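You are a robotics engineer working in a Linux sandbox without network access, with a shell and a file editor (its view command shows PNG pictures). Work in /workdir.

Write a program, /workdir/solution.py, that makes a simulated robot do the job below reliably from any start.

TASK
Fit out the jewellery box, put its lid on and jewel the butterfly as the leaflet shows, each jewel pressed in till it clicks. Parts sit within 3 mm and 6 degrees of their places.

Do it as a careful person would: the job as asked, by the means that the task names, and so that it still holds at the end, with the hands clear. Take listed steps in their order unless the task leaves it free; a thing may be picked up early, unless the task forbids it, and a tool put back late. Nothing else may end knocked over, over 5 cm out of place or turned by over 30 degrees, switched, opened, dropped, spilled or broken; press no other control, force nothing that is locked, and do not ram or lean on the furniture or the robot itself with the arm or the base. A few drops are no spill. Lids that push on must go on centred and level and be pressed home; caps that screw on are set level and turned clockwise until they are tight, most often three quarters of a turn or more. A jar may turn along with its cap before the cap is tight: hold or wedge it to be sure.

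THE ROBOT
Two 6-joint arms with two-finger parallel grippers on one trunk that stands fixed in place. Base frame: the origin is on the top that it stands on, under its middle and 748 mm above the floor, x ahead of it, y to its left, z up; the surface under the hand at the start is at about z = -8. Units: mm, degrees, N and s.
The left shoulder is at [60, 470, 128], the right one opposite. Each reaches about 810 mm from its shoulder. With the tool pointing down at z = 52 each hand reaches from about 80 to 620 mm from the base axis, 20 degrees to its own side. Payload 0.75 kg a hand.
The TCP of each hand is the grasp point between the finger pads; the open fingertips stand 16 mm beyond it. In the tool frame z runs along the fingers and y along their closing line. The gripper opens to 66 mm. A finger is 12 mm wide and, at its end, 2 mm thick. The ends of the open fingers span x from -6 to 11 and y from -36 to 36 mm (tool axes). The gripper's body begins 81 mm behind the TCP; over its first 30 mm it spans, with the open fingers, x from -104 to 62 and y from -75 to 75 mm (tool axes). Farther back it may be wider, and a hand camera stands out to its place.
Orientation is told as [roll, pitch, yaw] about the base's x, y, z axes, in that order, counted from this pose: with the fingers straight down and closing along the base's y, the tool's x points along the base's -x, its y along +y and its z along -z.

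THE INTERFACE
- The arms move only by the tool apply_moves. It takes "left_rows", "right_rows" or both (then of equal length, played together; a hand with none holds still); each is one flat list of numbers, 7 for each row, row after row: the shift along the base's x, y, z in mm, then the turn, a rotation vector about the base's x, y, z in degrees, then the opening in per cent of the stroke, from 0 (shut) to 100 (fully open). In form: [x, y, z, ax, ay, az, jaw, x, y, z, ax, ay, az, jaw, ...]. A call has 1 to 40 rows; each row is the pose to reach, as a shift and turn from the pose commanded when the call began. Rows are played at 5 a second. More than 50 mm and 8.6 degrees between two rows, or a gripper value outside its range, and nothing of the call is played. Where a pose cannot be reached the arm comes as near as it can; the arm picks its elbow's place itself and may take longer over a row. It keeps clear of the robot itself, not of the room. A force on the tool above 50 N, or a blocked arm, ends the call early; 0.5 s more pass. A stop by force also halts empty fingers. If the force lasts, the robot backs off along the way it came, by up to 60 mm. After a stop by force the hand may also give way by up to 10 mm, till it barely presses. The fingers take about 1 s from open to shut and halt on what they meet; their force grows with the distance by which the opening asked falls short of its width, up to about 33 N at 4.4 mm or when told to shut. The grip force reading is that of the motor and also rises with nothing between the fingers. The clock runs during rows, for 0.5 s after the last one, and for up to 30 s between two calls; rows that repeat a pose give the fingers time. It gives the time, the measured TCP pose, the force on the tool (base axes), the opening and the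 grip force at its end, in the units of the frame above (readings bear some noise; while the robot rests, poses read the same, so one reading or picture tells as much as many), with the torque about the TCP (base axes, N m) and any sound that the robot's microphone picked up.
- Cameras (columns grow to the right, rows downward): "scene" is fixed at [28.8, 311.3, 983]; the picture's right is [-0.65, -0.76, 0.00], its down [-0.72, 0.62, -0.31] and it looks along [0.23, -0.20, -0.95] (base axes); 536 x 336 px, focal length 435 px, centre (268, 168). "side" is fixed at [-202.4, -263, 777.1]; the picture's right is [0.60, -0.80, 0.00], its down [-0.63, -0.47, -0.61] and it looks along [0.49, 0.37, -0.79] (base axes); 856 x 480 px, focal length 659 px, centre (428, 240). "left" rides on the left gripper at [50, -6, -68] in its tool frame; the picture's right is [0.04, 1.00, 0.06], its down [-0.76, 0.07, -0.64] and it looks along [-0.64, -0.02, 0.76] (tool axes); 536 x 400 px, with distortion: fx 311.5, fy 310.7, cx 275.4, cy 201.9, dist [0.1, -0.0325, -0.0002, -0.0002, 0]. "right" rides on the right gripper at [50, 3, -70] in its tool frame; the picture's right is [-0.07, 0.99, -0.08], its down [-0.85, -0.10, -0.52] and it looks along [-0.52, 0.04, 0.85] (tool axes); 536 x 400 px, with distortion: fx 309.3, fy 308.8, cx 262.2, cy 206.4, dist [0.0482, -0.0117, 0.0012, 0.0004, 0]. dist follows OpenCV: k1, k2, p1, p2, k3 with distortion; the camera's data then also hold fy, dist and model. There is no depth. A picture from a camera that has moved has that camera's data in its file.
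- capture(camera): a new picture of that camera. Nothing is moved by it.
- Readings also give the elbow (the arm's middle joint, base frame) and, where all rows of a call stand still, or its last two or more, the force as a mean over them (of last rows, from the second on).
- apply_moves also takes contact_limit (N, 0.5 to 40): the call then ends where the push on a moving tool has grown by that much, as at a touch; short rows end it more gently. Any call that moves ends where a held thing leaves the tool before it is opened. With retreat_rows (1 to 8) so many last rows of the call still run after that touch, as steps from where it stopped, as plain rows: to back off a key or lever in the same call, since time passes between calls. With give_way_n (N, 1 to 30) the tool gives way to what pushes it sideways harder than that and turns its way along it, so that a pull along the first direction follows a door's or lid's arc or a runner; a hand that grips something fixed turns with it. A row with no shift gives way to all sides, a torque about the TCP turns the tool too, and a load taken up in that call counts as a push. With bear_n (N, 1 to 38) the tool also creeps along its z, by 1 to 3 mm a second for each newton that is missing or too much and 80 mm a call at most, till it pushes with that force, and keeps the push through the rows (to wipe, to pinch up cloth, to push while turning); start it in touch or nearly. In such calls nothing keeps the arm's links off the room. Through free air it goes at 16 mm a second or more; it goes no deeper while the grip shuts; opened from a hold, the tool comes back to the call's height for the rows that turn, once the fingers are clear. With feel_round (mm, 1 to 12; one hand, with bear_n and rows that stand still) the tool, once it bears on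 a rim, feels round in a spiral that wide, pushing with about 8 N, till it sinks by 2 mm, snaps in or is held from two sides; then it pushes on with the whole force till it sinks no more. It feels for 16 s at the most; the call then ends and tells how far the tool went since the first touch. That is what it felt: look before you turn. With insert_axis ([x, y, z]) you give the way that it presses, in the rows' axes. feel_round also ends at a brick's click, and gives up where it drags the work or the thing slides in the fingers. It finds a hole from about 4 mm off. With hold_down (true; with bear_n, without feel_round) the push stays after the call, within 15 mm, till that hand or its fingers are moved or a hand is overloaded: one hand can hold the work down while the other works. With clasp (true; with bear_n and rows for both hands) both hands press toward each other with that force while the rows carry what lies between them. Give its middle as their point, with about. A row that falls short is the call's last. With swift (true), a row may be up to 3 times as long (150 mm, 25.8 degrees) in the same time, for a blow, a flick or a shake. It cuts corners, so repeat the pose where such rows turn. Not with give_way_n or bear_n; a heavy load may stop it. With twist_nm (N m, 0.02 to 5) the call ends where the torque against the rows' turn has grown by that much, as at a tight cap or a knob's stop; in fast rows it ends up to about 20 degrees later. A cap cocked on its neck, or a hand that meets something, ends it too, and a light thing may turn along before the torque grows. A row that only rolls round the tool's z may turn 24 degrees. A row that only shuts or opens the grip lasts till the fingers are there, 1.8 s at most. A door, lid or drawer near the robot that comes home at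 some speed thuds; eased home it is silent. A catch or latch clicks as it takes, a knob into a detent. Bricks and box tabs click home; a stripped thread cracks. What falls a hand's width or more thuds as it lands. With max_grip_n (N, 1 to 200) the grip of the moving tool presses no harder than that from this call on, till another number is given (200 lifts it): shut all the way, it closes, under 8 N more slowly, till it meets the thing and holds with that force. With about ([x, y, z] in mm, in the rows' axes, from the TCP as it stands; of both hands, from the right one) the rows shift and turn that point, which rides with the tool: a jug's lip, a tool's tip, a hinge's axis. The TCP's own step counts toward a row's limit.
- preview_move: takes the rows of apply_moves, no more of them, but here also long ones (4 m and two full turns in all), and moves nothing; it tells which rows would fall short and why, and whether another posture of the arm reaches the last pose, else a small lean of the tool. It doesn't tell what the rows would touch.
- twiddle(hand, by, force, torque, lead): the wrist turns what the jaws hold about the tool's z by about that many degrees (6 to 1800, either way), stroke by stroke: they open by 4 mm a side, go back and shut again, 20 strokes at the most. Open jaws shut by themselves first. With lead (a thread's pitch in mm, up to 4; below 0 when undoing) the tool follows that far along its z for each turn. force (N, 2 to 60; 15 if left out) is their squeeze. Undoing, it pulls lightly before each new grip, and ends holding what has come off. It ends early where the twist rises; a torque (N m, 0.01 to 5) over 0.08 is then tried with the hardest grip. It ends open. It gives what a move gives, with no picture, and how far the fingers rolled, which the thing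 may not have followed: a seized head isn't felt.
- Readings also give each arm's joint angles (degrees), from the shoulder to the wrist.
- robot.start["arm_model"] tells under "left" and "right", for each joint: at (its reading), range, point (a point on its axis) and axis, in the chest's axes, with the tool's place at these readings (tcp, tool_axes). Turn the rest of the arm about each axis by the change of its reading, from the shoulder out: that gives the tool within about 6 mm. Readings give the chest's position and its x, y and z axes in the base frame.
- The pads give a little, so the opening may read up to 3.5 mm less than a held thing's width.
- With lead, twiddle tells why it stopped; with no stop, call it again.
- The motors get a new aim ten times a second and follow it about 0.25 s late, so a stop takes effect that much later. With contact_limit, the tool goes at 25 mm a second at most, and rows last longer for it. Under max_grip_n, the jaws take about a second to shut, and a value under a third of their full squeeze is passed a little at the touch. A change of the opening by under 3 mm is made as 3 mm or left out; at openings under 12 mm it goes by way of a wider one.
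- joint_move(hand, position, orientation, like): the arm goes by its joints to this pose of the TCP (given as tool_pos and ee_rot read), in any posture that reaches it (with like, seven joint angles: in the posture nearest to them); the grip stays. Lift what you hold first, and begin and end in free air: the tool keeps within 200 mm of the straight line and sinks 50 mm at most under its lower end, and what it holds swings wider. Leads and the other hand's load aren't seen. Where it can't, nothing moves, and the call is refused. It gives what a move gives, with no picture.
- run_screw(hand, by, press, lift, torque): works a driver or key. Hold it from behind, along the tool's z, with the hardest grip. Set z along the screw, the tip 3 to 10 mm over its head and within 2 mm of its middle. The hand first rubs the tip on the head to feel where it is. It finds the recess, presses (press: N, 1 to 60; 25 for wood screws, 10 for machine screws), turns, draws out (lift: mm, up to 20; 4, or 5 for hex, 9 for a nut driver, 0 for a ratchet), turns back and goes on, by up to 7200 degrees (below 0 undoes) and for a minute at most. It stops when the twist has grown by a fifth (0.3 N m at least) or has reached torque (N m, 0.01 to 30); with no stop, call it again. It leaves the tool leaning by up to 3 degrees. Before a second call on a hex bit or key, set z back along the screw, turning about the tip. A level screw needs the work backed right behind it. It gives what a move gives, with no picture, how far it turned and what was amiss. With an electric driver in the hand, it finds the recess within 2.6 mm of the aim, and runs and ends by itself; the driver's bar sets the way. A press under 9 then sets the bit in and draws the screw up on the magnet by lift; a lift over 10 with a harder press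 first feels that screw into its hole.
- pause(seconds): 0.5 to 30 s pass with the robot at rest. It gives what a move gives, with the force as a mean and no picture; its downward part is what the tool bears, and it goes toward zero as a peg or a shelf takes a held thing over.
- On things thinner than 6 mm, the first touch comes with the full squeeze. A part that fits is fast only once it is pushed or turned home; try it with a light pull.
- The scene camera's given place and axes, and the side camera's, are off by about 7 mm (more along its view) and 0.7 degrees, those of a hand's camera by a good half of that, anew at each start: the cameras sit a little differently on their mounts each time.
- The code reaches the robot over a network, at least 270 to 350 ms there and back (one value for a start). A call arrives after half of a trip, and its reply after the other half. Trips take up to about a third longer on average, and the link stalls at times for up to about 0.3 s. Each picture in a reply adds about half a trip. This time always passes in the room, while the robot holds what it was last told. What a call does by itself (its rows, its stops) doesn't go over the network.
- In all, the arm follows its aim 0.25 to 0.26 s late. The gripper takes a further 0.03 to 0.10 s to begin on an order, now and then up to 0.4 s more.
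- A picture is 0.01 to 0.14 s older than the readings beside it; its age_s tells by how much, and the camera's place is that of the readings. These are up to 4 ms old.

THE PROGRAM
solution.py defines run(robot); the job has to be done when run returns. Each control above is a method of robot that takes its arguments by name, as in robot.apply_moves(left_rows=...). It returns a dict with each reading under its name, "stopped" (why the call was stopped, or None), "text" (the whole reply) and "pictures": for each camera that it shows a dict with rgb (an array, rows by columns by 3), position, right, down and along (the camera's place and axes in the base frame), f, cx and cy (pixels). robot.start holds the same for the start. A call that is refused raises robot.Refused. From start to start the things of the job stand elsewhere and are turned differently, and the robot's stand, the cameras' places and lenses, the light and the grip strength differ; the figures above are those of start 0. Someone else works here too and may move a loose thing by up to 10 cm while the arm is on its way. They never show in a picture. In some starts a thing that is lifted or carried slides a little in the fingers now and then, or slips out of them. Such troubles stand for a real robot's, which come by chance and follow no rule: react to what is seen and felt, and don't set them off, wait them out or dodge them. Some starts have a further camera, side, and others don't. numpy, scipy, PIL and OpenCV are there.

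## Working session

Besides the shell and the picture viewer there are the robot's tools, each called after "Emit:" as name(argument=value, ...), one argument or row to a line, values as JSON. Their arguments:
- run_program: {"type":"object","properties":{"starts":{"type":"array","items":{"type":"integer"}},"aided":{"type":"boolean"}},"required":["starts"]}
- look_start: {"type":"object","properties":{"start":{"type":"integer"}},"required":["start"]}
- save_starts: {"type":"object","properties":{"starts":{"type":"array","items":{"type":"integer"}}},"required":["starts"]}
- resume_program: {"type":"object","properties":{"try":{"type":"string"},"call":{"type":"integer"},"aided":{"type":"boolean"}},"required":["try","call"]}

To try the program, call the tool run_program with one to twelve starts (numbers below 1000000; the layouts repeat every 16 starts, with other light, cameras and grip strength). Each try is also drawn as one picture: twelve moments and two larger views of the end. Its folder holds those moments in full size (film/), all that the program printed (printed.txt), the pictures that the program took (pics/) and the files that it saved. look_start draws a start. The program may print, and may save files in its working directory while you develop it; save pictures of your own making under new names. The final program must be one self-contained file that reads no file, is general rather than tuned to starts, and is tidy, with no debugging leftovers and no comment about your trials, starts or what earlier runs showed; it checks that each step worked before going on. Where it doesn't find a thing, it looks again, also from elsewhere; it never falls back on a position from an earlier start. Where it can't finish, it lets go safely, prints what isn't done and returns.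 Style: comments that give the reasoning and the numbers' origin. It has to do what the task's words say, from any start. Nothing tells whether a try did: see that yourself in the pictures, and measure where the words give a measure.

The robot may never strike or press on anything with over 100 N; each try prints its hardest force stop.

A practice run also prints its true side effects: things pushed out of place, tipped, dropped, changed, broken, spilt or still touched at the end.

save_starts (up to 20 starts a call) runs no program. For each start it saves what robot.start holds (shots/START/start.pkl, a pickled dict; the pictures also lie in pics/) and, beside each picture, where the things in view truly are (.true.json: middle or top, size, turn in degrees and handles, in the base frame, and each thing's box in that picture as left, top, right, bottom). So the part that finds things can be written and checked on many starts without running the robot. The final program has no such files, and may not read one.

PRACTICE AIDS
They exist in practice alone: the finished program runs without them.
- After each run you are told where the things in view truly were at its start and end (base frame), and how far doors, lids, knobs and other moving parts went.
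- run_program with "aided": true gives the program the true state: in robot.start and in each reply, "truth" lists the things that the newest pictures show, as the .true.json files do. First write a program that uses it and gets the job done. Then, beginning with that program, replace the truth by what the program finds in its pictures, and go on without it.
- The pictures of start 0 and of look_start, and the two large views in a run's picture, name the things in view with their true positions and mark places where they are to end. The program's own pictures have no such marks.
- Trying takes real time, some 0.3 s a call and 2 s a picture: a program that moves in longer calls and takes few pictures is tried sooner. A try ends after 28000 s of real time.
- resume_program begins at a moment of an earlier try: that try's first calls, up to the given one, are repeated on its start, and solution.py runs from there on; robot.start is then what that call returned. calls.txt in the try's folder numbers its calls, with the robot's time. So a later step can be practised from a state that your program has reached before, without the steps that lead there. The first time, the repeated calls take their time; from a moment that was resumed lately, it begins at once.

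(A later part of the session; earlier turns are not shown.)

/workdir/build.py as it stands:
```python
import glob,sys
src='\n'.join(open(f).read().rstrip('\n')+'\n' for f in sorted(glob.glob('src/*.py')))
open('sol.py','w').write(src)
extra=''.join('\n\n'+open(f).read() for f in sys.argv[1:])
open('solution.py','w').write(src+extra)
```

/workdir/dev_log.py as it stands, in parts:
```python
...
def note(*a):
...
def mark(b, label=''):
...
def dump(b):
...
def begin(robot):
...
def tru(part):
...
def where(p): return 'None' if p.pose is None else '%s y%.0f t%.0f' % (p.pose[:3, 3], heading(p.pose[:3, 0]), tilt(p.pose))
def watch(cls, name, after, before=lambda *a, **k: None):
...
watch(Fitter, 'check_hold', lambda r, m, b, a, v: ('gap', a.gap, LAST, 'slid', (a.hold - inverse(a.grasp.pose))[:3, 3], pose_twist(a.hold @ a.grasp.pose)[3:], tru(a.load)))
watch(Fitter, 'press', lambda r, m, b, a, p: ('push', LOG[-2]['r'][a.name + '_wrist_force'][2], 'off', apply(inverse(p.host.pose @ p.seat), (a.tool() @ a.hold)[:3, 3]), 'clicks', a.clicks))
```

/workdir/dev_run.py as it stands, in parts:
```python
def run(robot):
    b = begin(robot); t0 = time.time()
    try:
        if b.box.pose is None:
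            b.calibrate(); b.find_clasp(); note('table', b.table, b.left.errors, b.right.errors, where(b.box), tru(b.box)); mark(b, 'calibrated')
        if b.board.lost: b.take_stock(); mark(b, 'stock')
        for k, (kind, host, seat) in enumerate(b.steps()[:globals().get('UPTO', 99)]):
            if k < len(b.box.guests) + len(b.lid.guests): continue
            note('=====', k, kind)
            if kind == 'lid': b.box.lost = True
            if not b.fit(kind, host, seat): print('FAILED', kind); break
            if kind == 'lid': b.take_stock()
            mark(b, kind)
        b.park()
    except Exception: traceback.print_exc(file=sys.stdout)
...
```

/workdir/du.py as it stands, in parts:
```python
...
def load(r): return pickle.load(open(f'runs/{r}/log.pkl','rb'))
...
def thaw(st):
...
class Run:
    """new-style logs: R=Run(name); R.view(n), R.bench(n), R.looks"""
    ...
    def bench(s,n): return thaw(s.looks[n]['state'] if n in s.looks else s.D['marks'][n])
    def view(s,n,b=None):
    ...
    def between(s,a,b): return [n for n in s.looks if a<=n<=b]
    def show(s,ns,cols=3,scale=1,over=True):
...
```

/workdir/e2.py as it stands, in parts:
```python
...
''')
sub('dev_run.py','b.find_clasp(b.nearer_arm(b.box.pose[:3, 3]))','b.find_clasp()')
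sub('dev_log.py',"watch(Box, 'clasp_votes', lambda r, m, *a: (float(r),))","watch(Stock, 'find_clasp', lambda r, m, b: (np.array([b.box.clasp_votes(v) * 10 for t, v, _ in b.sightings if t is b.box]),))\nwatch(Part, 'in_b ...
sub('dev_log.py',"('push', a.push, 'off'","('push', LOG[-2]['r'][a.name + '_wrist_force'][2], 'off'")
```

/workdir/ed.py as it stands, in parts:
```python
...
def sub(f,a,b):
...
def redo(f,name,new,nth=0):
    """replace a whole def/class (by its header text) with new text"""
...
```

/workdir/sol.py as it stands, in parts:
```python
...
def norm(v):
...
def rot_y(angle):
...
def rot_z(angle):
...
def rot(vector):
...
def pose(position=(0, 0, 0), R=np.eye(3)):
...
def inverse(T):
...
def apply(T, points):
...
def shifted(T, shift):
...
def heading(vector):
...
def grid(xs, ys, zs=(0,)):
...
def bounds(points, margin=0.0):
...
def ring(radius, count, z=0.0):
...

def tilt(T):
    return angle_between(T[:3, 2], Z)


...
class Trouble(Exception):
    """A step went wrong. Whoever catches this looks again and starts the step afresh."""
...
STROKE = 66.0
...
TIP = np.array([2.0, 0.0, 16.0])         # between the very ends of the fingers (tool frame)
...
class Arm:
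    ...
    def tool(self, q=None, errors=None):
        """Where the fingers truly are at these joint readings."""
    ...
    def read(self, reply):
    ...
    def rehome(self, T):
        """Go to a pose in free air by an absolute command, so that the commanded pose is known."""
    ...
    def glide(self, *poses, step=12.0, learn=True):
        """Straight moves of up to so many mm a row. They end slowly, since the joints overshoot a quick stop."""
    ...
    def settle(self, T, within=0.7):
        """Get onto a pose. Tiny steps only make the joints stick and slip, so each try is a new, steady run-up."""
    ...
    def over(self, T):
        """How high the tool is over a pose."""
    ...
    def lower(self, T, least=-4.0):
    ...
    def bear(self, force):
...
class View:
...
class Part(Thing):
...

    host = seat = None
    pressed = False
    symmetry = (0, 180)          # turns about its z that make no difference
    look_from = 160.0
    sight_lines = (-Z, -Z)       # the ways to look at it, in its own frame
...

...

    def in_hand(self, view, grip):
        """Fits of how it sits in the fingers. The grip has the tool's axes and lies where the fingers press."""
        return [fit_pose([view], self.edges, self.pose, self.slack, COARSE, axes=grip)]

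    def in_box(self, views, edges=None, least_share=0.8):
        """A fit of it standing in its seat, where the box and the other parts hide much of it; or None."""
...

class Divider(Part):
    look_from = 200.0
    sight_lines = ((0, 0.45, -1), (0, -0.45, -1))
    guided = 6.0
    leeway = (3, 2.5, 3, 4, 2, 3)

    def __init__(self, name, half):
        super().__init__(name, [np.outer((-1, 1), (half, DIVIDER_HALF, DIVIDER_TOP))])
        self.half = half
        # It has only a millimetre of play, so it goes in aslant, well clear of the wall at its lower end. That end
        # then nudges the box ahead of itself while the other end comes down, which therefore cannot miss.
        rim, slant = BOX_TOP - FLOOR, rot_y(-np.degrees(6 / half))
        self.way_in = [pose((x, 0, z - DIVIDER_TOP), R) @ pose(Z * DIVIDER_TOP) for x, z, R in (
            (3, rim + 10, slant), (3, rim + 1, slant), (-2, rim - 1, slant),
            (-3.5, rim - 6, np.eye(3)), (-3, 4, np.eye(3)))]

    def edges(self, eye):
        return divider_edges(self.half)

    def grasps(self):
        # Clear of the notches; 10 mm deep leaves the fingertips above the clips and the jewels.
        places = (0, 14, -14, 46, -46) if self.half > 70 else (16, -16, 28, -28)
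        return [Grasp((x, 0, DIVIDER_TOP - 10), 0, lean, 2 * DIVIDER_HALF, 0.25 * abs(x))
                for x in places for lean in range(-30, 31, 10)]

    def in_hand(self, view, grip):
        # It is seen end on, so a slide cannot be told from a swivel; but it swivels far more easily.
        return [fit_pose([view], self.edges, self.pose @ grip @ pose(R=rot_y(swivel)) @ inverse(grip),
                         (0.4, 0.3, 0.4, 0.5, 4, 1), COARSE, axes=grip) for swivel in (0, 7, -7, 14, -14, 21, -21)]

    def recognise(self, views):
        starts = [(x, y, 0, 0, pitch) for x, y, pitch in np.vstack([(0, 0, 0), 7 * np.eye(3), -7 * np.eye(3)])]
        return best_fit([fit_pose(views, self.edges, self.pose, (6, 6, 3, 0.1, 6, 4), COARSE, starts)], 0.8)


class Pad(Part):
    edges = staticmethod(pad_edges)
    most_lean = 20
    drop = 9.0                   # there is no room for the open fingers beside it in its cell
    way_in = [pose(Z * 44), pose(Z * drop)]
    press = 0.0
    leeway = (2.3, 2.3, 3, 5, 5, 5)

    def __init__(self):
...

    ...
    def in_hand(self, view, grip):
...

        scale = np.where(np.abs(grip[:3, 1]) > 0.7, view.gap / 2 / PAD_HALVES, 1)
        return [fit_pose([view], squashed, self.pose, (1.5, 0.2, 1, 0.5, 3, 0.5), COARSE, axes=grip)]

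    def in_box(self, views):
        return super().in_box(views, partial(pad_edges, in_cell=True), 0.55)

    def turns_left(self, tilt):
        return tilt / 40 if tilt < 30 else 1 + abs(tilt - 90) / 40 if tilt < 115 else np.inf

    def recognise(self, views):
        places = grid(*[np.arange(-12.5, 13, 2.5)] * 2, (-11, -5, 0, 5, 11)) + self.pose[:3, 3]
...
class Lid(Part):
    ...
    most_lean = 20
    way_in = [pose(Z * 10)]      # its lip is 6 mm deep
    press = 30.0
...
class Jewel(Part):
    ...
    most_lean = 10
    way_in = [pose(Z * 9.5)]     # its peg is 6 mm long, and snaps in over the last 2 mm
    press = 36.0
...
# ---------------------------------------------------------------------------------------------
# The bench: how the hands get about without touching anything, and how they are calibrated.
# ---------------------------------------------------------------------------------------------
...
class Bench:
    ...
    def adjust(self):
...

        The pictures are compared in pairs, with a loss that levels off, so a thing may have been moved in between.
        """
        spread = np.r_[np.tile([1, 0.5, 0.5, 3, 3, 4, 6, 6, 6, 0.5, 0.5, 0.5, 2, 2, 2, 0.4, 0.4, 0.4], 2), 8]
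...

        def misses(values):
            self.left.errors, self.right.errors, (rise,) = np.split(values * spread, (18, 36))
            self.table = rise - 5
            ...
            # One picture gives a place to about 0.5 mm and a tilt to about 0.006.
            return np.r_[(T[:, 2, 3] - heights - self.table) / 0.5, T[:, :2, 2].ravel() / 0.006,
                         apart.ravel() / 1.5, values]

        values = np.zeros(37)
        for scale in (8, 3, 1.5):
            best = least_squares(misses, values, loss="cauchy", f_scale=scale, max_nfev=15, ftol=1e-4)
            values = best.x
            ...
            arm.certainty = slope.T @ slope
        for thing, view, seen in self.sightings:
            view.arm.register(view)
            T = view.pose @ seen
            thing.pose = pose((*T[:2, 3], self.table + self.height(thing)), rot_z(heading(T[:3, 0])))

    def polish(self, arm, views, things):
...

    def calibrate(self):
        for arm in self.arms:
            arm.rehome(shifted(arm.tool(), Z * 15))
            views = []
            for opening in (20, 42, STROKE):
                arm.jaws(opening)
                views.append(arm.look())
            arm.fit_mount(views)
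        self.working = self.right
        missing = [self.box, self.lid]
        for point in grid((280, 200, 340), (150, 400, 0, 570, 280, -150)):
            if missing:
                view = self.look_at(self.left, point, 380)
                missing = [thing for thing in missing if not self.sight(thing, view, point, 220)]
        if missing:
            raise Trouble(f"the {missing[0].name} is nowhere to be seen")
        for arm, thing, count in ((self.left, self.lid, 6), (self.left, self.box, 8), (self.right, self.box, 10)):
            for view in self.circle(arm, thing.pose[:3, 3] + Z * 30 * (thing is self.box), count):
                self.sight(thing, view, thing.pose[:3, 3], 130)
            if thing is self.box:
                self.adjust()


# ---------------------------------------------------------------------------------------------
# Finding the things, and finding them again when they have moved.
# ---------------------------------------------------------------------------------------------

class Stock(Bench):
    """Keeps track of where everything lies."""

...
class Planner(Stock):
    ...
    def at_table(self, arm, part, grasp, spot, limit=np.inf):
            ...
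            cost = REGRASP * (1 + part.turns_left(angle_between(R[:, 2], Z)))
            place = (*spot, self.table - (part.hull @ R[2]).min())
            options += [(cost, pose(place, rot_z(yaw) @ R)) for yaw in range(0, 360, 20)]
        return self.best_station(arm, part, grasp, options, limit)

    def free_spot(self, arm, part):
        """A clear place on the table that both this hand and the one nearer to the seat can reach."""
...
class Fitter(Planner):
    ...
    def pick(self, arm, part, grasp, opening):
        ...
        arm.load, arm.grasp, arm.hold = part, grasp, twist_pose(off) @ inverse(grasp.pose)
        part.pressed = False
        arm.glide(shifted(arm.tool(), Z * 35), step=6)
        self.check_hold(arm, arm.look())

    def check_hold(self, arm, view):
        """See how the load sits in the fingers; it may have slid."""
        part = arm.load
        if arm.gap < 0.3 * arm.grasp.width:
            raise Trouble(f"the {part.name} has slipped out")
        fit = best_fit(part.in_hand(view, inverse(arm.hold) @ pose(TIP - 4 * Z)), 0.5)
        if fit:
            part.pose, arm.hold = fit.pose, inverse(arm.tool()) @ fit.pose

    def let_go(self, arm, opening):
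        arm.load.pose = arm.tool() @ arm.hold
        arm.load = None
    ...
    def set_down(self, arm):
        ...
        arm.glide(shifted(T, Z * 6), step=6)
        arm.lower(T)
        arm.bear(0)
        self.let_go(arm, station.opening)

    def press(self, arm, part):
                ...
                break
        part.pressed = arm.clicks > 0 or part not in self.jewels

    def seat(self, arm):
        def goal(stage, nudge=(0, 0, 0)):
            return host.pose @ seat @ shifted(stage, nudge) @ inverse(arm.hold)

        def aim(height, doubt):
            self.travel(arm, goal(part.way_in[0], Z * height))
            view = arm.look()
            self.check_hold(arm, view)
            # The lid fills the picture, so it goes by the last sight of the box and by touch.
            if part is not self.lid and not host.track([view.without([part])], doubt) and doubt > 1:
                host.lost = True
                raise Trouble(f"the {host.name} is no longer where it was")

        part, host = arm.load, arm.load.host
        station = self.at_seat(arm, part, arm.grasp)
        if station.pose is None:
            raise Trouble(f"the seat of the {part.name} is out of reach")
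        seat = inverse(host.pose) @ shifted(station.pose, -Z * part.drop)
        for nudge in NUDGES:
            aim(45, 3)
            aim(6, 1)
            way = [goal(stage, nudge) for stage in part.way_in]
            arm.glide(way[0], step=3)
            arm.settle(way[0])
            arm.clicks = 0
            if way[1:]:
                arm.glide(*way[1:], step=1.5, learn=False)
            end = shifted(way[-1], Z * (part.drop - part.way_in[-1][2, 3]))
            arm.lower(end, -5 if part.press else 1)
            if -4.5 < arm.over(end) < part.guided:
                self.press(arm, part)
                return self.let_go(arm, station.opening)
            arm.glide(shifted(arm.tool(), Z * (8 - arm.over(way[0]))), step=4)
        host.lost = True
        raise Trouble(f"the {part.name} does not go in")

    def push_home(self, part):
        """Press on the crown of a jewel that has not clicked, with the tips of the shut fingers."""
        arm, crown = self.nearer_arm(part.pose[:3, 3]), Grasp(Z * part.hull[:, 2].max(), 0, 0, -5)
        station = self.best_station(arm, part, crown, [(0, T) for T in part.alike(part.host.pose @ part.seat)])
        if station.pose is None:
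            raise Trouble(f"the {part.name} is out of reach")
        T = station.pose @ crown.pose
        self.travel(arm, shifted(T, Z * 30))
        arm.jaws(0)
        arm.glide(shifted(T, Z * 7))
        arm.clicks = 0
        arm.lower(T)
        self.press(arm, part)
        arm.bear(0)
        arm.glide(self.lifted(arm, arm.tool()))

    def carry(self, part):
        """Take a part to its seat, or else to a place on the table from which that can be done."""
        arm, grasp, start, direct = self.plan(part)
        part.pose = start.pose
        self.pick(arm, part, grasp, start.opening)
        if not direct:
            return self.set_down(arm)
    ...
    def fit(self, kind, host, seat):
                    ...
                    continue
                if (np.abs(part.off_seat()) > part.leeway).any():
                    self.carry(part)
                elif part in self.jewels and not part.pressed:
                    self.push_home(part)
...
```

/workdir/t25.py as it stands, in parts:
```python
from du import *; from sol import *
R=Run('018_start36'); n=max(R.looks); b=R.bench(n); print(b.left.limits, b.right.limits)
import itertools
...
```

```bash
cd /workdir && cat > e4.py <<'EOF'
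from ed import *
sub(50,'''        def misses(values):
''','''        def misses(values, scale):
''')
sub(50,'''            return np.r_[(T[:, 2, 3] - heights - self.table) / 0.5, T[:, :2, 2].ravel() / 0.006,
                         apart.ravel() / 1.5, values]
''','''            off = np.r_[(T[:, 2, 3] - heights - self.table) / 0.5, T[:, :2, 2].ravel() / 0.006, apart.ravel() / 1.5]
            return np.r_[np.sign(off) * scale * np.sqrt(np.log1p((off / scale) ** 2)), values]
''')
sub(50,'''least_squares(misses, values, loss="cauchy", f_scale=scale, max_nfev=15, ftol=1e-4)''','''least_squares(misses, values, args=(scale,), max_nfev=15, ftol=1e-4)''')
sub(50,"for scale in (8, 3, 1.5):","for scale in (20, 6, 1.5):")
sub(50,"        misses(values)\n","        misses(values, scale)\n")
EOF
python3 e4.py && python3 build.py; sed -i 's/018_start36/018_start35/' t25.py
export OMP_NUM_THREADS=1; python3 t25.py | tail -14 &
cat > t27.py <<'EOF'
from du import *; from sol import *; import sys,time
np.set_printoptions(precision=1)
for r in sys.argv[1:]:
    R=Run(r); ns=[n for n in sorted(R.looks) if 'calibrate' in R.looks[n]['tag'][1:]]
    old=R.bench(min(R.D['marks']))
    b=R.bench(ns[0]); b.sightings=[]
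    for n in ns:
        l=R.looks[n]; v=R.view(n,b); k=ns.index(n)
        for t in ([b.box,b.lid] if l['tag'][0]=='look_at' else [b.box if k>=len(ns)-18 else b.lid]):
            if l['tag'][0]=='look_at' and t.pose is not None: continue
            c=[x for x in l['truth'] if t.name in x['name']][0]['centre']
            b.sight(t,v,np.array(c),80)
    S=list(b.sightings)
    for moved in (0,60):
        b.sightings=[(t,v,s@pose((moved*(k>=len(S)-6),0,0))) for k,(t,v,s) in enumerate(S)]
        t0=time.time(); b.adjust(); print(r,len(S),'%.1fs'%(time.time()-t0),b.table.round(1),b.left.errors[:9],b.right.errors[:9],b.box.pose[:2,3],c)
    m=thaw(R.D['marks'][min(R.D['marks'])]); print('   old',m.table.round(1),m.left.errors[:9],m.right.errors[:9],m.box.pose[:2,3])
EOF
python3 t27.py 018_start36 018_start35 018_start47; wait
```

```text
left [  7.71  13.47  -0.29 225.98] [178.41 212.59 184.99] [225.98 -98.68 128.58] [185.36  69.2  161.78] 10 13
left [  9.61  -0.    -0.17 399.87] [360.62 571.14  79.69] [196.81 -85.92 125.4 ] [399.87 412.17 118.05] 4 6
left [  9.61  -0.    -0.17 399.87] [360.62 571.14  79.69] [196.81 -85.92 125.4 ] [399.87 412.17 118.05] 4 6
left [ 10.12  -0.    -3.35 400.35] [360.62 571.14  79.69] [225.98 -98.68 128.58] [399.19 440.36 118.44] 4 6
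right [  7.13  -0.    -5.3  267.17] [ 123.13 -192.36  104.55] [267.17 129.03 134.27] [129.69 -86.32 121.61] 3 6
right [  7.13  -0.    -4.66 267.17] [267.17 129.03 134.27] [ 123.13 -192.36  104.55] [129.69 -86.32 121.61] 3 6
right [  8.21  -0.   -26.41 236.2 ] [ 123.13 -192.36  104.55] [236.2   21.41 212.08] [ 142.42 -106.23  149.36] 3 6
[[  4.47  -0.   -26.41 155.03]
 [  5.11  -0.     0.16 179.96]
 [  5.71  -0.    14.31 204.91]
 [  8.08   0.    33.56 321.62]
 [ 10.93  23.45  87.88 386.48]
 [ 13.78  85.18 115.6  411.79]
 [ 16.82  97.56 128.97 420.66]]
018_start36 26 0.7s -6.6 [-0.3 -0.1 -0.1  1.5  0.1 -2.2  3.  -1.3 -0.1] [ 1.1  0.2 -0.1 -4.5 -1.4  3.3 -3.   1.3  1. ] [273.5 314.9] [271.0, 318.0, 18.0]
018_start36 26 2.1s -6.5 [-2.5 -0.1 -0.1  1.5  0.1 -2.2  9.9 -1.7 -0.1] [ 3.3  0.1 -0.2 -4.4 -1.4  3.3 -9.9  1.7  0.9] [287.6 324.9] [271.0, 318.0, 18.0]
   old -6.2 [ 14.3  -0.1  -0.1   1.5   0.1  -2.3 242.3  -2.5   0.3] [-13.3   0.2  -0.4  -4.5  -1.2   3.3  -0.3  32.3   0.3] [466.8 265.2]
018_start35 26 0.9s -5.7 [-0.1 -0.   0.1  0.9 -1.9 -1.  -1.   0.6  0.9] [-0.6 -0.  -0.8  1.3  0.9 -2.3  1.  -0.6 -0.6] [294.3  20.5] [291.0, 21.0, 19.0]
018_start35 26 2.1s -5.7 [-0.1 -0.   0.1  0.9 -1.9 -1.   0.  20.   0.9] [  2.2   0.3  -3.5   1.7   0.9   1.6  -0.  -20.   -0.4] [224.   27.6] [291.0, 21.0, 19.0]
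   old -5.6 [-0.1 -0.   0.2  0.9 -1.9 -1.  -0.9  0.6  0.8] [-0.6  0.  -0.8  1.3  0.9 -2.3  0.9 -0.6 -0.5] [294.1  20.6]
018_start47 26 0.6s -7.0 [ 0.  -0.1  0.1 -0.1  1.2  0.7  0.2 -0.2  0.3] [ 0.2 -0.3 -0.1 -0.7  1.3  2.2 -0.2  0.2  0.8] [299.8 166.5] [304.0, 167.0, 18.0]
018_start47 26 1.8s -10.0 [ 3.4 -0.1  0.1 -0.2  1.2  0.5 29.   6.1 -2.7] [ -1.4   0.3  -1.5  -0.9   1.2   5.  -29.   -6.1   5.5] [284.4 217.6] [304.0, 167.0, 18.0]
   old -6.9 [ 0.  -0.1  0.1 -0.1  1.2  0.7  0.2 -0.3  0.3] [ 0.1 -0.3 -0.1 -0.7  1.3  2.2 -0.2  0.3  0.7] [299.8 166.5]
```

```bash
cd /workdir && cat > e4.py <<'EOF'
from ed import *
sub(50,'''        The pictures are compared in pairs, with a loss that levels off, so a thing may have been moved in between.
''','''        True if all but one of them agree in the end; otherwise something was moved in between.
''')
sub(50,'''        for thing, view, seen in self.sightings:
            view.arm.register(view)
            T = view.pose @ seen
            thing.pose = pose((*T[:2, 3], self.table + self.height(thing)), rot_z(heading(T[:3, 0])))
''','''        seen_at = {}
        for thing, view, seen in self.sightings:
            view.arm.register(view)
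            T = view.pose @ seen
            thing.pose = pose((*T[:2, 3], self.table + self.height(thing)), rot_z(heading(T[:3, 0])))
            seen_at.setdefault(thing, []).append(T[:2, 3])
        return sum((norm(places - np.median(places, 0)) > 5).sum() for places in seen_at.values()) < 2
''')
redo(50,'calibrate','''
    def calibrate(self):
        """Find the errors of cameras and arms, and where box and lid lie."""
        for arm in self.arms:
            arm.rehome(shifted(arm.tool(), Z * 15))
            views = []
            for opening in (20, 42, STROKE):
                arm.jaws(opening)
                views.append(arm.look())
            arm.fit_mount(views)
        self.working = self.right
        for _ in range(4):
            self.sightings, missing = [], [self.box, self.lid]
            for point in grid((280, 200, 340), (150, 400, 0, 570, 280, -150)):
                if missing:
                    view = self.look_at(self.left, point, 380)
                    missing = [thing for thing in missing if not self.sight(thing, view, point, 220)]
            if missing:
                raise Trouble(f"the {missing[0].name} is nowhere to be seen")
            # The left hand sees the box both before and after the right one, so a move in between would show.
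            for arm, thing, count in ((self.left, self.lid, 6), (self.left, self.box, 8),
                                      (self.right, self.box, 10), (self.left, self.box, 2)):
                for view in self.circle(arm, thing.pose[:3, 3] + Z * 30 * (thing is self.box), count):
                    self.sight(thing, view, thing.pose[:3, 3], 130)
            if self.adjust():
                return
            self.left.errors = self.right.errors = np.zeros(18)
        raise Trouble("the pictures of box and lid do not agree")
''')

# ---- dividers, pad
sub(10,'''def tilt(T):''','''def helix(top, bottom, radius):
    """Points that circle on their way down: a turn for every 4 mm, in eight steps."""
    heights = np.arange(top, bottom, -0.5)
    return np.resize(ring(radius, 8), (len(heights), 3)) + np.outer(heights, Z)


def tilt(T):''')
redo(45,'Divider','''
class Divider(Part):
    look_from = 200.0
    sight_lines = ((0, 0.45, -1), (0, -0.45, -1))
    guided = 6.0
    press = 12.0
    slack = (2, 0.3, 1, 0.5, 1, 1)
    leeway = (3, 2.5, 3, 4, 2, 3)

    def __init__(self, name, half):
        super().__init__(name, [np.outer((-1, 1), (half, DIVIDER_HALF, DIVIDER_TOP))])
        self.half = half
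        # It has only a millimetre of play, so it goes in aslant, well clear of the wall at its lower end. That end
        # then leans on the wall while the other end comes down, which therefore cannot miss. Farther down the
        # walls set it level, while it circles to find its slots.
        rim = BOX_TOP - FLOOR
        entry = [(4.8, 0, rim + 8), (4.8, 0, rim + 4), (-3.6, 0, rim - 8), (-3.6, 0, rim - 11)]
        slots = helix(rim - 12, 8, 2) * (-1, 1, 1) - X
        self.way_in = [[shifted(self.slanted(0, 8), point) for point in stretch]
                       for stretch in (np.vstack([entry, slots[:16]]), slots[16:32], slots[32:])]

    def slanted(self, first, second):
        """Its pose over the seat when its two ends are so high."""
        return pose(Z * ((first + second) / 2 - DIVIDER_TOP),
                    rot_y(np.degrees(np.arcsin((first - second) / 2 / self.half)))) @ pose(Z * DIVIDER_TOP)

    def edges(self, eye):
        return divider_edges(self.half)

    def grasps(self):
        # An end or a notch close to the camera shows how it sits in the fingers. 10 mm deep leaves the
        # fingertips above the clips and the jewels.
        places = (0, -14, 46, -46) if self.half > 70 else (-16, -22, -30, 16, 28)
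        return [Grasp((x, 0, DIVIDER_TOP - 10), 0, lean, 2 * DIVIDER_HALF, 0.25 * abs(x - places[self.half < 70]))
                for x in places for lean in range(-30, 31, 10)]

    def lodgings(self):
        """Each end may be down, on its ribs or on the rim."""
        return [self.slanted(*ends) for ends in itertools.product((0, 14, 28, 40), repeat=2)]

    def recognise(self, views):
        starts = [(x, y, 0, 0, pitch) for x, y, pitch in np.vstack([(0, 0, 0), 7 * np.eye(3), -7 * np.eye(3)])]
        return best_fit([fit_pose(views, self.edges, self.pose, (6, 6, 3, 0.1, 6, 4), COARSE, starts)], 0.8)
''')
redo(45,'in_hand','''
    def in_hand(self, view, grip):
        """A fit of how it sits in the fingers. The grip has the tool's axes and lies where the fingers press."""
        return fit_pose([view], self.edges, self.pose, self.slack, COARSE, grid((0, 3, -3), [0]), grip)
''')
sub(45,"        return [fit_pose([view], squashed, self.pose, (1.5, 0.2, 1, 0.5, 3, 0.5), COARSE, axes=grip)]",
"""        swivels = np.outer((0, 10, -10), np.eye(6)[4])
        return fit_pose([view], squashed, self.pose, (1.5, 0.2, 1, 0.5, 4, 0.5), COARSE, swivels, grip)""")
redo(45,'in_box','''
    def in_box(self, views):
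        """A fit of it in its seat or lodged over that, where the box and the other parts hide much of it; or None."""
        def showing(edges, T):
            blocks = [bounds(apply(inverse(T), hull)) for hull in hulls] if T is self.seat else []
            return lambda eye: unhidden(edges(eye), eye, blocks)
''')
EOF
echo
```

```text
(no output)
```

```bash
cd /workdir && python3 - <<'EOF'
s=open('e4.py').read()
s=s[:s.index("redo(45,'in_box'")]
s+='''
redo(45,'in_box',"""
    def in_box(self, views):
        \\"\\"\\"A fit of it in its seat or lodged over that, where the box and the other parts hide much of it; or None.\\"\\"\\"
        def fitted(edges, place, spread, reaches):
            def showing(eye):
                own = edges(eye)
                return unhidden((apply(place, own[0]), *own), apply(place, eye), blocks)[1:]

            return fit_pose(views, showing, self.host.pose @ place, spread, reaches)

        blocks = [*self.host.blocks] + [bounds(apply(part.seat, part.hull)) for part in self.host.guests]
        return (best_fit([fitted(self.seated_edges, self.seat, (2, 2, 1, 0.5, 0.3, 2), FINE)], self.least_share)
                or best_fit([fitted(self.edges, self.seat @ T, (3, 2, 4, 4, 4, 2), COARSE) for T in self.lodgings()],
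                            self.least_share))
""")
redo(45,'in_box',"""
    def lodgings(self):
        \\"\\"\\"It may stick on its way down, or be tipped toward any side.\\"\\"\\"
        tips = np.vstack([(0, 0, 0), ring(22, 4), ring(44, 4)])
        return [pose(Z * z, rot(tip)) for tip in tips for z in (8, 16, 24)]
""",1)
sub(45,"    edges = staticmethod(pad_edges)\\n","    edges, seated_edges = staticmethod(pad_edges), staticmethod(partial(pad_edges, in_cell=True))\\n    least_share = 0.55\\n")
sub(45,"        return divider_edges(self.half)\\n","        return divider_edges(self.half)\\n\\n    seated_edges = edges\\n")
sub(45,"    guided = 6.0\\n","    least_share = 0.8            # of its edges that have to be seen\\n    guided = 6.0\\n")
sub(45,"COARSE, starts)], 0.8)","COARSE, starts)], self.least_share)")
sub(45,"        return best_fit([fit_pose(views, pad_edges, T, (4, 4, 4, 10, 10, 10), COARSE) for T in guesses], 0.55)","        fits = [fit_pose(views, pad_edges, T, (4, 4, 4, 10, 10, 10), COARSE) for T in guesses]\\n        return best_fit(fits, self.least_share)")
'''
open('e4.py','w').write(s)
EOF
python3 e4.py && python3 build.py; grep -h -A1 "in_box" runs/018_*/notes.txt | grep -B1 "ring pad" | cut -c1-170 | head -40; grep -n "inspect" runs/018_start33/notes.txt | head -4 | cut -c1-170
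```

```text
461 1133s in_box 0.24/54 [ 0.3 -3.4  1.9  0.  -0.   0.4]
461 1133s inspect left FAILED ['ring pad'] [327.7 217.6  27.7] y-143 t0 TRUE purple ri [325 213  29] y-143 t40 off [-0.7  0.1 10.2  0.5  0.  -0. ]
--
538 1287s in_box 0.25/55 [-1.4 -4.1  1.1  0.  -0.   0.5]
538 1287s inspect left FAILED ['ring pad'] [328.4 216.8  39.9] y0 t0 TRUE purple ri [325 213  29] y-143 t40 off [  0.4  -0.9  22.5   0.   -0.1 -37.2]
--
629 1478s in_box 0.26/58 [-1.6 -3.9  1.2 -0.  -0.   0.2]
629 1478s inspect left FAILED ['ring pad'] [328.3 216.6  40. ] y0 t0 TRUE purple ri [325 213  29] y-143 t40 off [  0.4  -0.9  22.5   0.   -0.1 -37.2]
--
720 1670s in_box 0.20/42 [-1.6 -2.6  1.   0.1 -0.   5.1]
720 1670s inspect left FAILED ['ring pad'] [328.5 216.9  40.1] y0 t0 TRUE purple ri [325 213  29] y-143 t40 off [  0.4  -0.9  22.5  -0.   -0.1 -37.2]
--
811 1860s in_box 0.30/66 [-1.5 -3.8  0.5 -0.  -0.  -0.1]
811 1860s inspect left FAILED ['ring pad'] [328.1 217.1  40. ] y-0 t0 TRUE purple ri [325 213  29] y-143 t40 off [  0.4  -0.9  22.5  -0.   -0.2 -37.2]
--
902 2049s in_box 0.25/55 [-0.3  0.7  0.   0.   0.  -0. ]
902 2049s inspect left FAILED ['ring pad'] [331.4 210.9  40.2] y0 t0 TRUE purple ri [325 213  29] y-143 t40 off [ -0.9  -7.5  22.5  -0.   -0.2 -37.2]
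--
993 2240s in_box 0.27/60 [-1.2 -4.   1.2 -0.  -0.  -0.1]
993 2240s inspect left FAILED ['ring pad'] [328.5 217.   40.2] y-0 t0 TRUE purple ri [325 213  29] y-143 t40 off [  0.3  -0.9  22.5  -0.   -0.2 -37.2]
--
268 677s in_box 0.95/199 [ 0.8  1.5  1.6  0.3  0.1 -0.7]
268 677s inspect left True ['ring pad'] [281.9  47.2  21.2] y-155 t0 TRUE purple ri [278  48  19] y-154 t0 off [ 0.8  1.5  1.6  0.3  0.1 -0.7]
--
260 657s in_box 0.89/195 [ 1.1  1.3  1.6 -0.3 -0.  -1.3]
260 657s inspect left True ['ring pad'] [247.4   3.9  19. ] y90 t0 TRUE purple ri [247   5  17] y90 t0 off [ 1.1  1.3  1.6 -0.3 -0.  -1.3]
--
291 742s in_box 0.91/203 [ 0.3  0.5  1.6 -0.1 -0.  -0.2]
291 742s inspect left True ['ring pad'] [317.  136.   18.9] y94 t0 TRUE purple ri [322 136  17] y94 t0 off [ 0.3  0.5  1.6 -0.1 -0.  -0.2]
--
291 716s in_box 0.91/205 [ 0.7  1.6  1.  -0.1  0.1 -0.8]
291 716s inspect left True ['ring pad'] [339.  167.6  24. ] y-16 t0 TRUE purple ri [342 166  24] y163 t0 off [ 0.7  1.6  1.  -0.1  0.1 -0.8]
--
294 750s in_box 0.83/188 [-0.  -1.6  1.3 -0.   0.1  0.6]
294 750s inspect left True ['ring pad'] [272.   38.7  19.3] y173 t0 TRUE purple ri [270  36  18] y172 t0 off [-0.  -1.6  1.3 -0.   0.1  0.6]
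--
617 1620s in_box 0.90/198 [-1.1 -0.3  1.6 -0.2 -0.1  3.1]
617 1620s inspect left True ['ring pad'] [280.4 130.4  22.2] y53 t0 TRUE purple ri [276 131  22] y-127 t0 off [-1.1 -0.3  1.6 -0.2 -0.1  3.1]
4:114 298s inspect right True ['ring pad'] [ 396.  -178.8   24.1] y-61 t1 TRUE purple ri [ 389 -180   25] y-61 t0 
8:118 306s inspect right True ['long divi'] [311.6 -84.3  22.1] y81 t0 TRUE long divi [306 -86  23] y81 t0 
32:172 436s inspect left FAILED ['long divi'] [317.1 176.7  18.8] y176 t1 TRUE long divi [310 174  41] y-4 t14 off [-0.7  0.2 -1.4  0.3 -0.5  0.2]
33:193 488s inspect right True ['ring pad'] [ 396.  -178.9   24.1] y119 t1 TRUE purple ri [ 389 -180   25] y-61 t0 
```

```bash
cd /workdir && cat > e4.py <<'EOF'
from ed import *
sub(45,"(2, 2, 1, 0.5, 0.3, 2), FINE)], self.least_share)","(2, 2, 1, 0.5, 0.3, 2), FINE)], 0.72)")
sub(45,"    way_in = [pose(Z * 44), pose(Z * drop)]\n    press = 0.0\n    leeway = (2.3, 2.3, 3, 5, 5, 5)\n",
"""    # The ribs leave it less than a millimetre to either side, so it circles as it comes down between them.
    way_in = [[pose(point + Y) for point in (Z * 44, Z * 30, *helix(29, 15, 1.7), Z * 13)]]
    press = 8.0
    leeway = (2.5, 2.5, 3.5, 5, 5, 5)
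""")
sub(45,"way_in = [pose(Z * 10)]      #","way_in = [[pose(Z * 10)]]    #")
sub(45,"way_in = [pose(Z * 9.5)]     #","way_in = [[pose(Z * 9.5)]]   #")
sub(45,"    host = seat = None\n    pressed = False\n","    host = seat = None\n    pressed = jammed = False\n    way_in = []                  # stretches of poses over its seat; after each it is felt whether it went on\n")
sub(70,'''            place = (*spot, self.table - (part.hull @ R[2]).min())
            options += [(cost, pose(place, rot_z(yaw) @ R)) for yaw in range(0, 360, 20)]
''','''            place = (*spot, self.table - (part.hull @ R[2]).min())
            for T in [pose(place, rot_z(yaw) @ R) for yaw in range(0, 360, 20) if cost < limit]:
                outline = np.vstack([part.hull * share for share in (0.25, 0.5, 0.75, 1)])
                options.append((cost + ((12 - self.gaps(apply(T, outline), part)).clip(0) ** 2).sum(), T))
''')
redo(80,'check_hold','''
    def check_hold(self, arm, view):
        """See how the load sits in the fingers; it may have slid. False if that cannot be made out."""
        part = arm.load
        if arm.gap < 0.3 * arm.grasp.width:
            raise Trouble(f"the {part.name} has slipped out")
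        fit = best_fit([part.in_hand(view, inverse(arm.hold) @ pose(TIP - 4 * Z))], 0.62)
        if fit:
            part.pose, arm.hold = fit.pose, inverse(arm.tool()) @ fit.pose
        return bool(fit)
''')
sub(80,'''        arm.lower(T)
        arm.bear(0)
        self.let_go(arm, station.opening)
''','''        arm.lower(T, min(self.table + 2 - apply(T, TIP)[2], -4))
        if part in self.dividers:
            arm.bear(10)             # in case it has swivelled in the fingers, this stands it on its whole edge
        arm.bear(0)
        self.let_go(arm, station.opening)
''')
sub(80,"        part.pressed = arm.clicks > 0 or part not in self.jewels\n","")
redo(80,'seat','''
    def seat(self, arm):
        def goal(stage, nudge=(0, 0, 0)):
            return host.pose @ seat @ shifted(stage, nudge) @ inverse(arm.hold)

        def aim(height, doubt):
            self.travel(arm, goal(part.way_in[0][0], Z * height))
            view = arm.look()
            known = self.check_hold(arm, view)
            # The lid fills the picture, so it goes by the last sight of the box and by touch.
            if part is not self.lid and not host.track([view.without([part])], doubt) and doubt > 1:
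                host.lost = True
                raise Trouble(f"the {host.name} is no longer where it was")
            return known

        part, host = arm.load, arm.load.host
        station = self.at_seat(arm, part, arm.grasp)
        if station.pose is None:
            raise Trouble(f"the seat of the {part.name} is out of reach")
        seat = inverse(host.pose) @ shifted(station.pose, -Z * part.drop)
        for tries, nudge in enumerate(NUDGES):
            if not any([aim(45, 3), aim(6, 1)]) and tries:
                raise Trouble(f"the {part.name} has shifted in the fingers")
            way = [[goal(stage, nudge) for stage in stretch] for stretch in part.way_in]
            end = shifted(way[-1][-1], Z * (part.drop - part.way_in[-1][-1][2, 3]))
            arm.glide(way[0][0], step=3)
            arm.settle(way[0][0])
            arm.clicks = 0
            for stretch in way:
                arm.glide(*stretch, step=1.7, learn=False)
                if arm.over(stretch[-1]) > 6:
                    break
            else:
                arm.lower(end, 1 if part.drop else -5)
            if -4.5 < arm.over(end) < part.guided:
                if not part.drop:
                    self.press(arm, part)
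                    part.pressed = arm.clicks > 0 or part not in self.jewels
                return self.let_go(arm, station.opening)
            arm.glide(shifted(arm.tool(), Z * (8 - arm.over(way[0][0]))), step=4)
        host.lost = True
        raise Trouble(f"the {part.name} does not go in")
''')
redo(80,'push_home','''
    def push_home(self, part):
        """Press on top of a part in its seat with the tips of the shut fingers, and feel whether it is down."""
        arm, top = self.nearer_arm(part.pose[:3, 3]), Grasp(Z * part.hull[:, 2].max(), 90, 0, -5)
        seats = [part.host.pose @ part.seat @ pose(R=rot_z(yaw)) for yaw in range(0, 360, 36)]
        station = self.best_station(arm, part, top, [(0, T) for T in seats])
        if station.pose is None:
            raise Trouble(f"the {part.name} is out of reach")
        T = station.pose @ top.pose
        self.travel(arm, self.lifted(arm, T))
        arm.jaws(0)
        arm.glide(shifted(T, Z * 25), step=20)
        if not part.host.track([arm.look().without([part])], 3):
            raise Trouble(f"the {part.host.name} is no longer where it was")
        arm.glide(shifted(T, Z * 9), step=4)
        arm.settle(shifted(T, Z * 9), 1.0)
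        arm.clicks = 0
        arm.lower(T)
        self.press(arm, part)
        part.pressed, part.jammed = True, arm.over(T) > 4 and not arm.clicks
        arm.glide(self.lifted(arm, arm.tool()))
''')
sub(80,"        part.pressed = False\n","        part.pressed = part.jammed = False\n")
sub(80,"if (np.abs(part.off_seat()) > part.leeway).any():","if part.jammed or (np.abs(part.off_seat()) > part.leeway).any():")
sub(80,"elif part in self.jewels and not part.pressed:","elif not part.pressed:")
EOF
python3 e4.py && python3 build.py; cat > t28.py <<'EOF'
from du import *; from sol import *; import sys,time
for r,n in (('018_start32',461),('018_start33',172)):
    R=Run(r); b=R.bench(n); ns=[k for k in R.looks if k<=n][-2:]; V=[R.view(k,b) for k in ns]
    p=[p for p in b.parts() if p.host and not p.done][0]; print(p.name, b.box.track([v.without([p]) for v in V],3))
    t=time.time(); f=p.in_box(V); print(time.time()-t, f and (f.share,f.found,f.pose[:3,3],tilt(f.pose)))
    if f:
        p.pose=f.pose; p.lost=False; print(p.off_seat()); t=time.time()
        try: c=b.plan(p); print(c[0].name,c[1].lean,c[2].cost,c[2].opening,c[3],time.time()-t)
        except Trouble as e: print(e)
EOF
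export OMP_NUM_THREADS=1; python3 t28.py
```

```text
ring pad True
1.2268452644348145 (np.float64(0.599290780141844), np.int64(169), array([329.16, 216.42,  30.3 ]), np.float64(40.75499958245146))
[-1.16  1.99 12.75 40.76  0.57  0.07]
left 20 29.05092413504179 55.0 True 0.13337135314941406
long divider True
0.45229363441467285 (np.float64(0.9150943396226415), np.int64(194), array([315.91, 176.1 ,  39.95]), np.float64(14.355893347641734))
[  0.45   0.89  19.73  -0.36 -14.35   0.86]
left 0 3.767995699651263 14.0 True 0.08980584144592285
```

```bash
cd /workdir && cat > e4.py <<'EOF'
from ed import *
redo(80,'push_home','''
    def push_home(self, part):
        """Press on top of a part in its seat with the tips of the shut fingers, and feel whether it is down."""
        def goal(height=0.0):
            return shifted(host.pose @ place, Z * height)

        host, arm, top = part.host, self.nearer_arm(part.pose[:3, 3]), Grasp(Z * part.hull[:, 2].max(), 90, 0, -5)
        turns = [(0, host.pose @ part.seat @ pose(R=rot_z(yaw))) for yaw in range(0, 360, 36)]
        station = self.best_station(arm, part, top, turns)
        if station.pose is None:
            raise Trouble(f"the {part.name} is out of reach")
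        place = inverse(host.pose) @ station.pose @ top.pose
        self.travel(arm, self.lifted(arm, goal()))
        arm.jaws(0)
        arm.glide(goal(30), step=20)
        if not host.track([arm.look().without([part])], 3):
            raise Trouble(f"the {host.name} is no longer where it was")
        arm.glide(goal(9), step=4)
        arm.settle(goal(9), 1.0)
        arm.clicks = 0
        arm.lower(goal())
        self.press(arm, part)
        part.pressed, part.jammed = True, arm.over(goal()) > 4 and not arm.clicks
        arm.glide(self.lifted(arm, arm.tool()))
''')
open('src/80_fit.py','a').write('''
    def prepare(self, kind):
        """Look at what the step for this kind of part goes by."""
        if self.box.pose is None:
            self.calibrate()
            self.find_clasp()
        if kind in self.lid.kinds:
            self.box.lost = True
        if not self.jewels or (self.lid.done and not self.lid.guests):
            self.take_stock()

    def withdraw(self):
        """Get the hands empty and out of the way."""
        for _ in range(3):
            try:
                if self.working:
                    self.recover()
                return self.park()
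            except (Trouble, self.robot.Refused) as trouble:
                print(trouble)


def run(robot):
    fitter = Fitter(robot)
    steps = fitter.steps()
    try:
        while steps:
            fitter.prepare(steps[0][0])
            if not fitter.fit(*steps[0]):
                break
            steps.pop(0)
    except (Trouble, robot.Refused) as trouble:
        print(trouble)
    fitter.withdraw()
    print("Not fitted: " + ", ".join(kind for kind, _, _ in steps) if steps else "All parts are fitted.")
''')
s=open('dev_run.py').read()
open('dev_run.py','w').write('''def run(robot):
    b = begin(robot); t0 = time.time()
    try:
        for k, (kind, host, seat) in enumerate(b.steps()[:globals().get('UPTO', 99)]):
            if k < len(b.box.guests) + len(b.lid.guests): continue
            b.prepare(kind)
            if k == 0: note('table', b.table, b.left.errors, b.right.errors, where(b.box), tru(b.box))
            mark(b); note('=====', k, kind)
            if not b.fit(kind, host, seat): print('FAILED', kind); break
        b.withdraw()
    except Exception: traceback.print_exc(file=sys.stdout)
    print('done', len(b.box.guests) + len(b.lid.guests), 'calls', SPY.n, 'cpu %.0f' % time.process_time())
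    dump(b)
''')
open('dev_log.py','a').write('''watch(Fitter, 'push_home', lambda r, m, b, p: (p.name, 'JAMMED' if p.jammed else 'ok'))
watch(Bench, 'adjust', lambda r, m, b: (r or 'FAILED', len(b.sightings)))
''')
sub('dev_log.py',"(a.tool() @ a.hold)[:3, 3])","(a.tool() @ a.hold)[:3, 3] if a.load else apply(a.tool(), TIP) - Z * p.hull[:, 2].max())")
EOF
python3 e4.py && python3 build.py dev_log.py dev_run.py && python3 -c "import solution"; awk 'length>120{print FILENAME": "FNR}' src/*
```

```text
src/40_shapes.py: 135
src/45_things.py: 195
src/70_plan.py: 52
src/70_plan.py: 75
```

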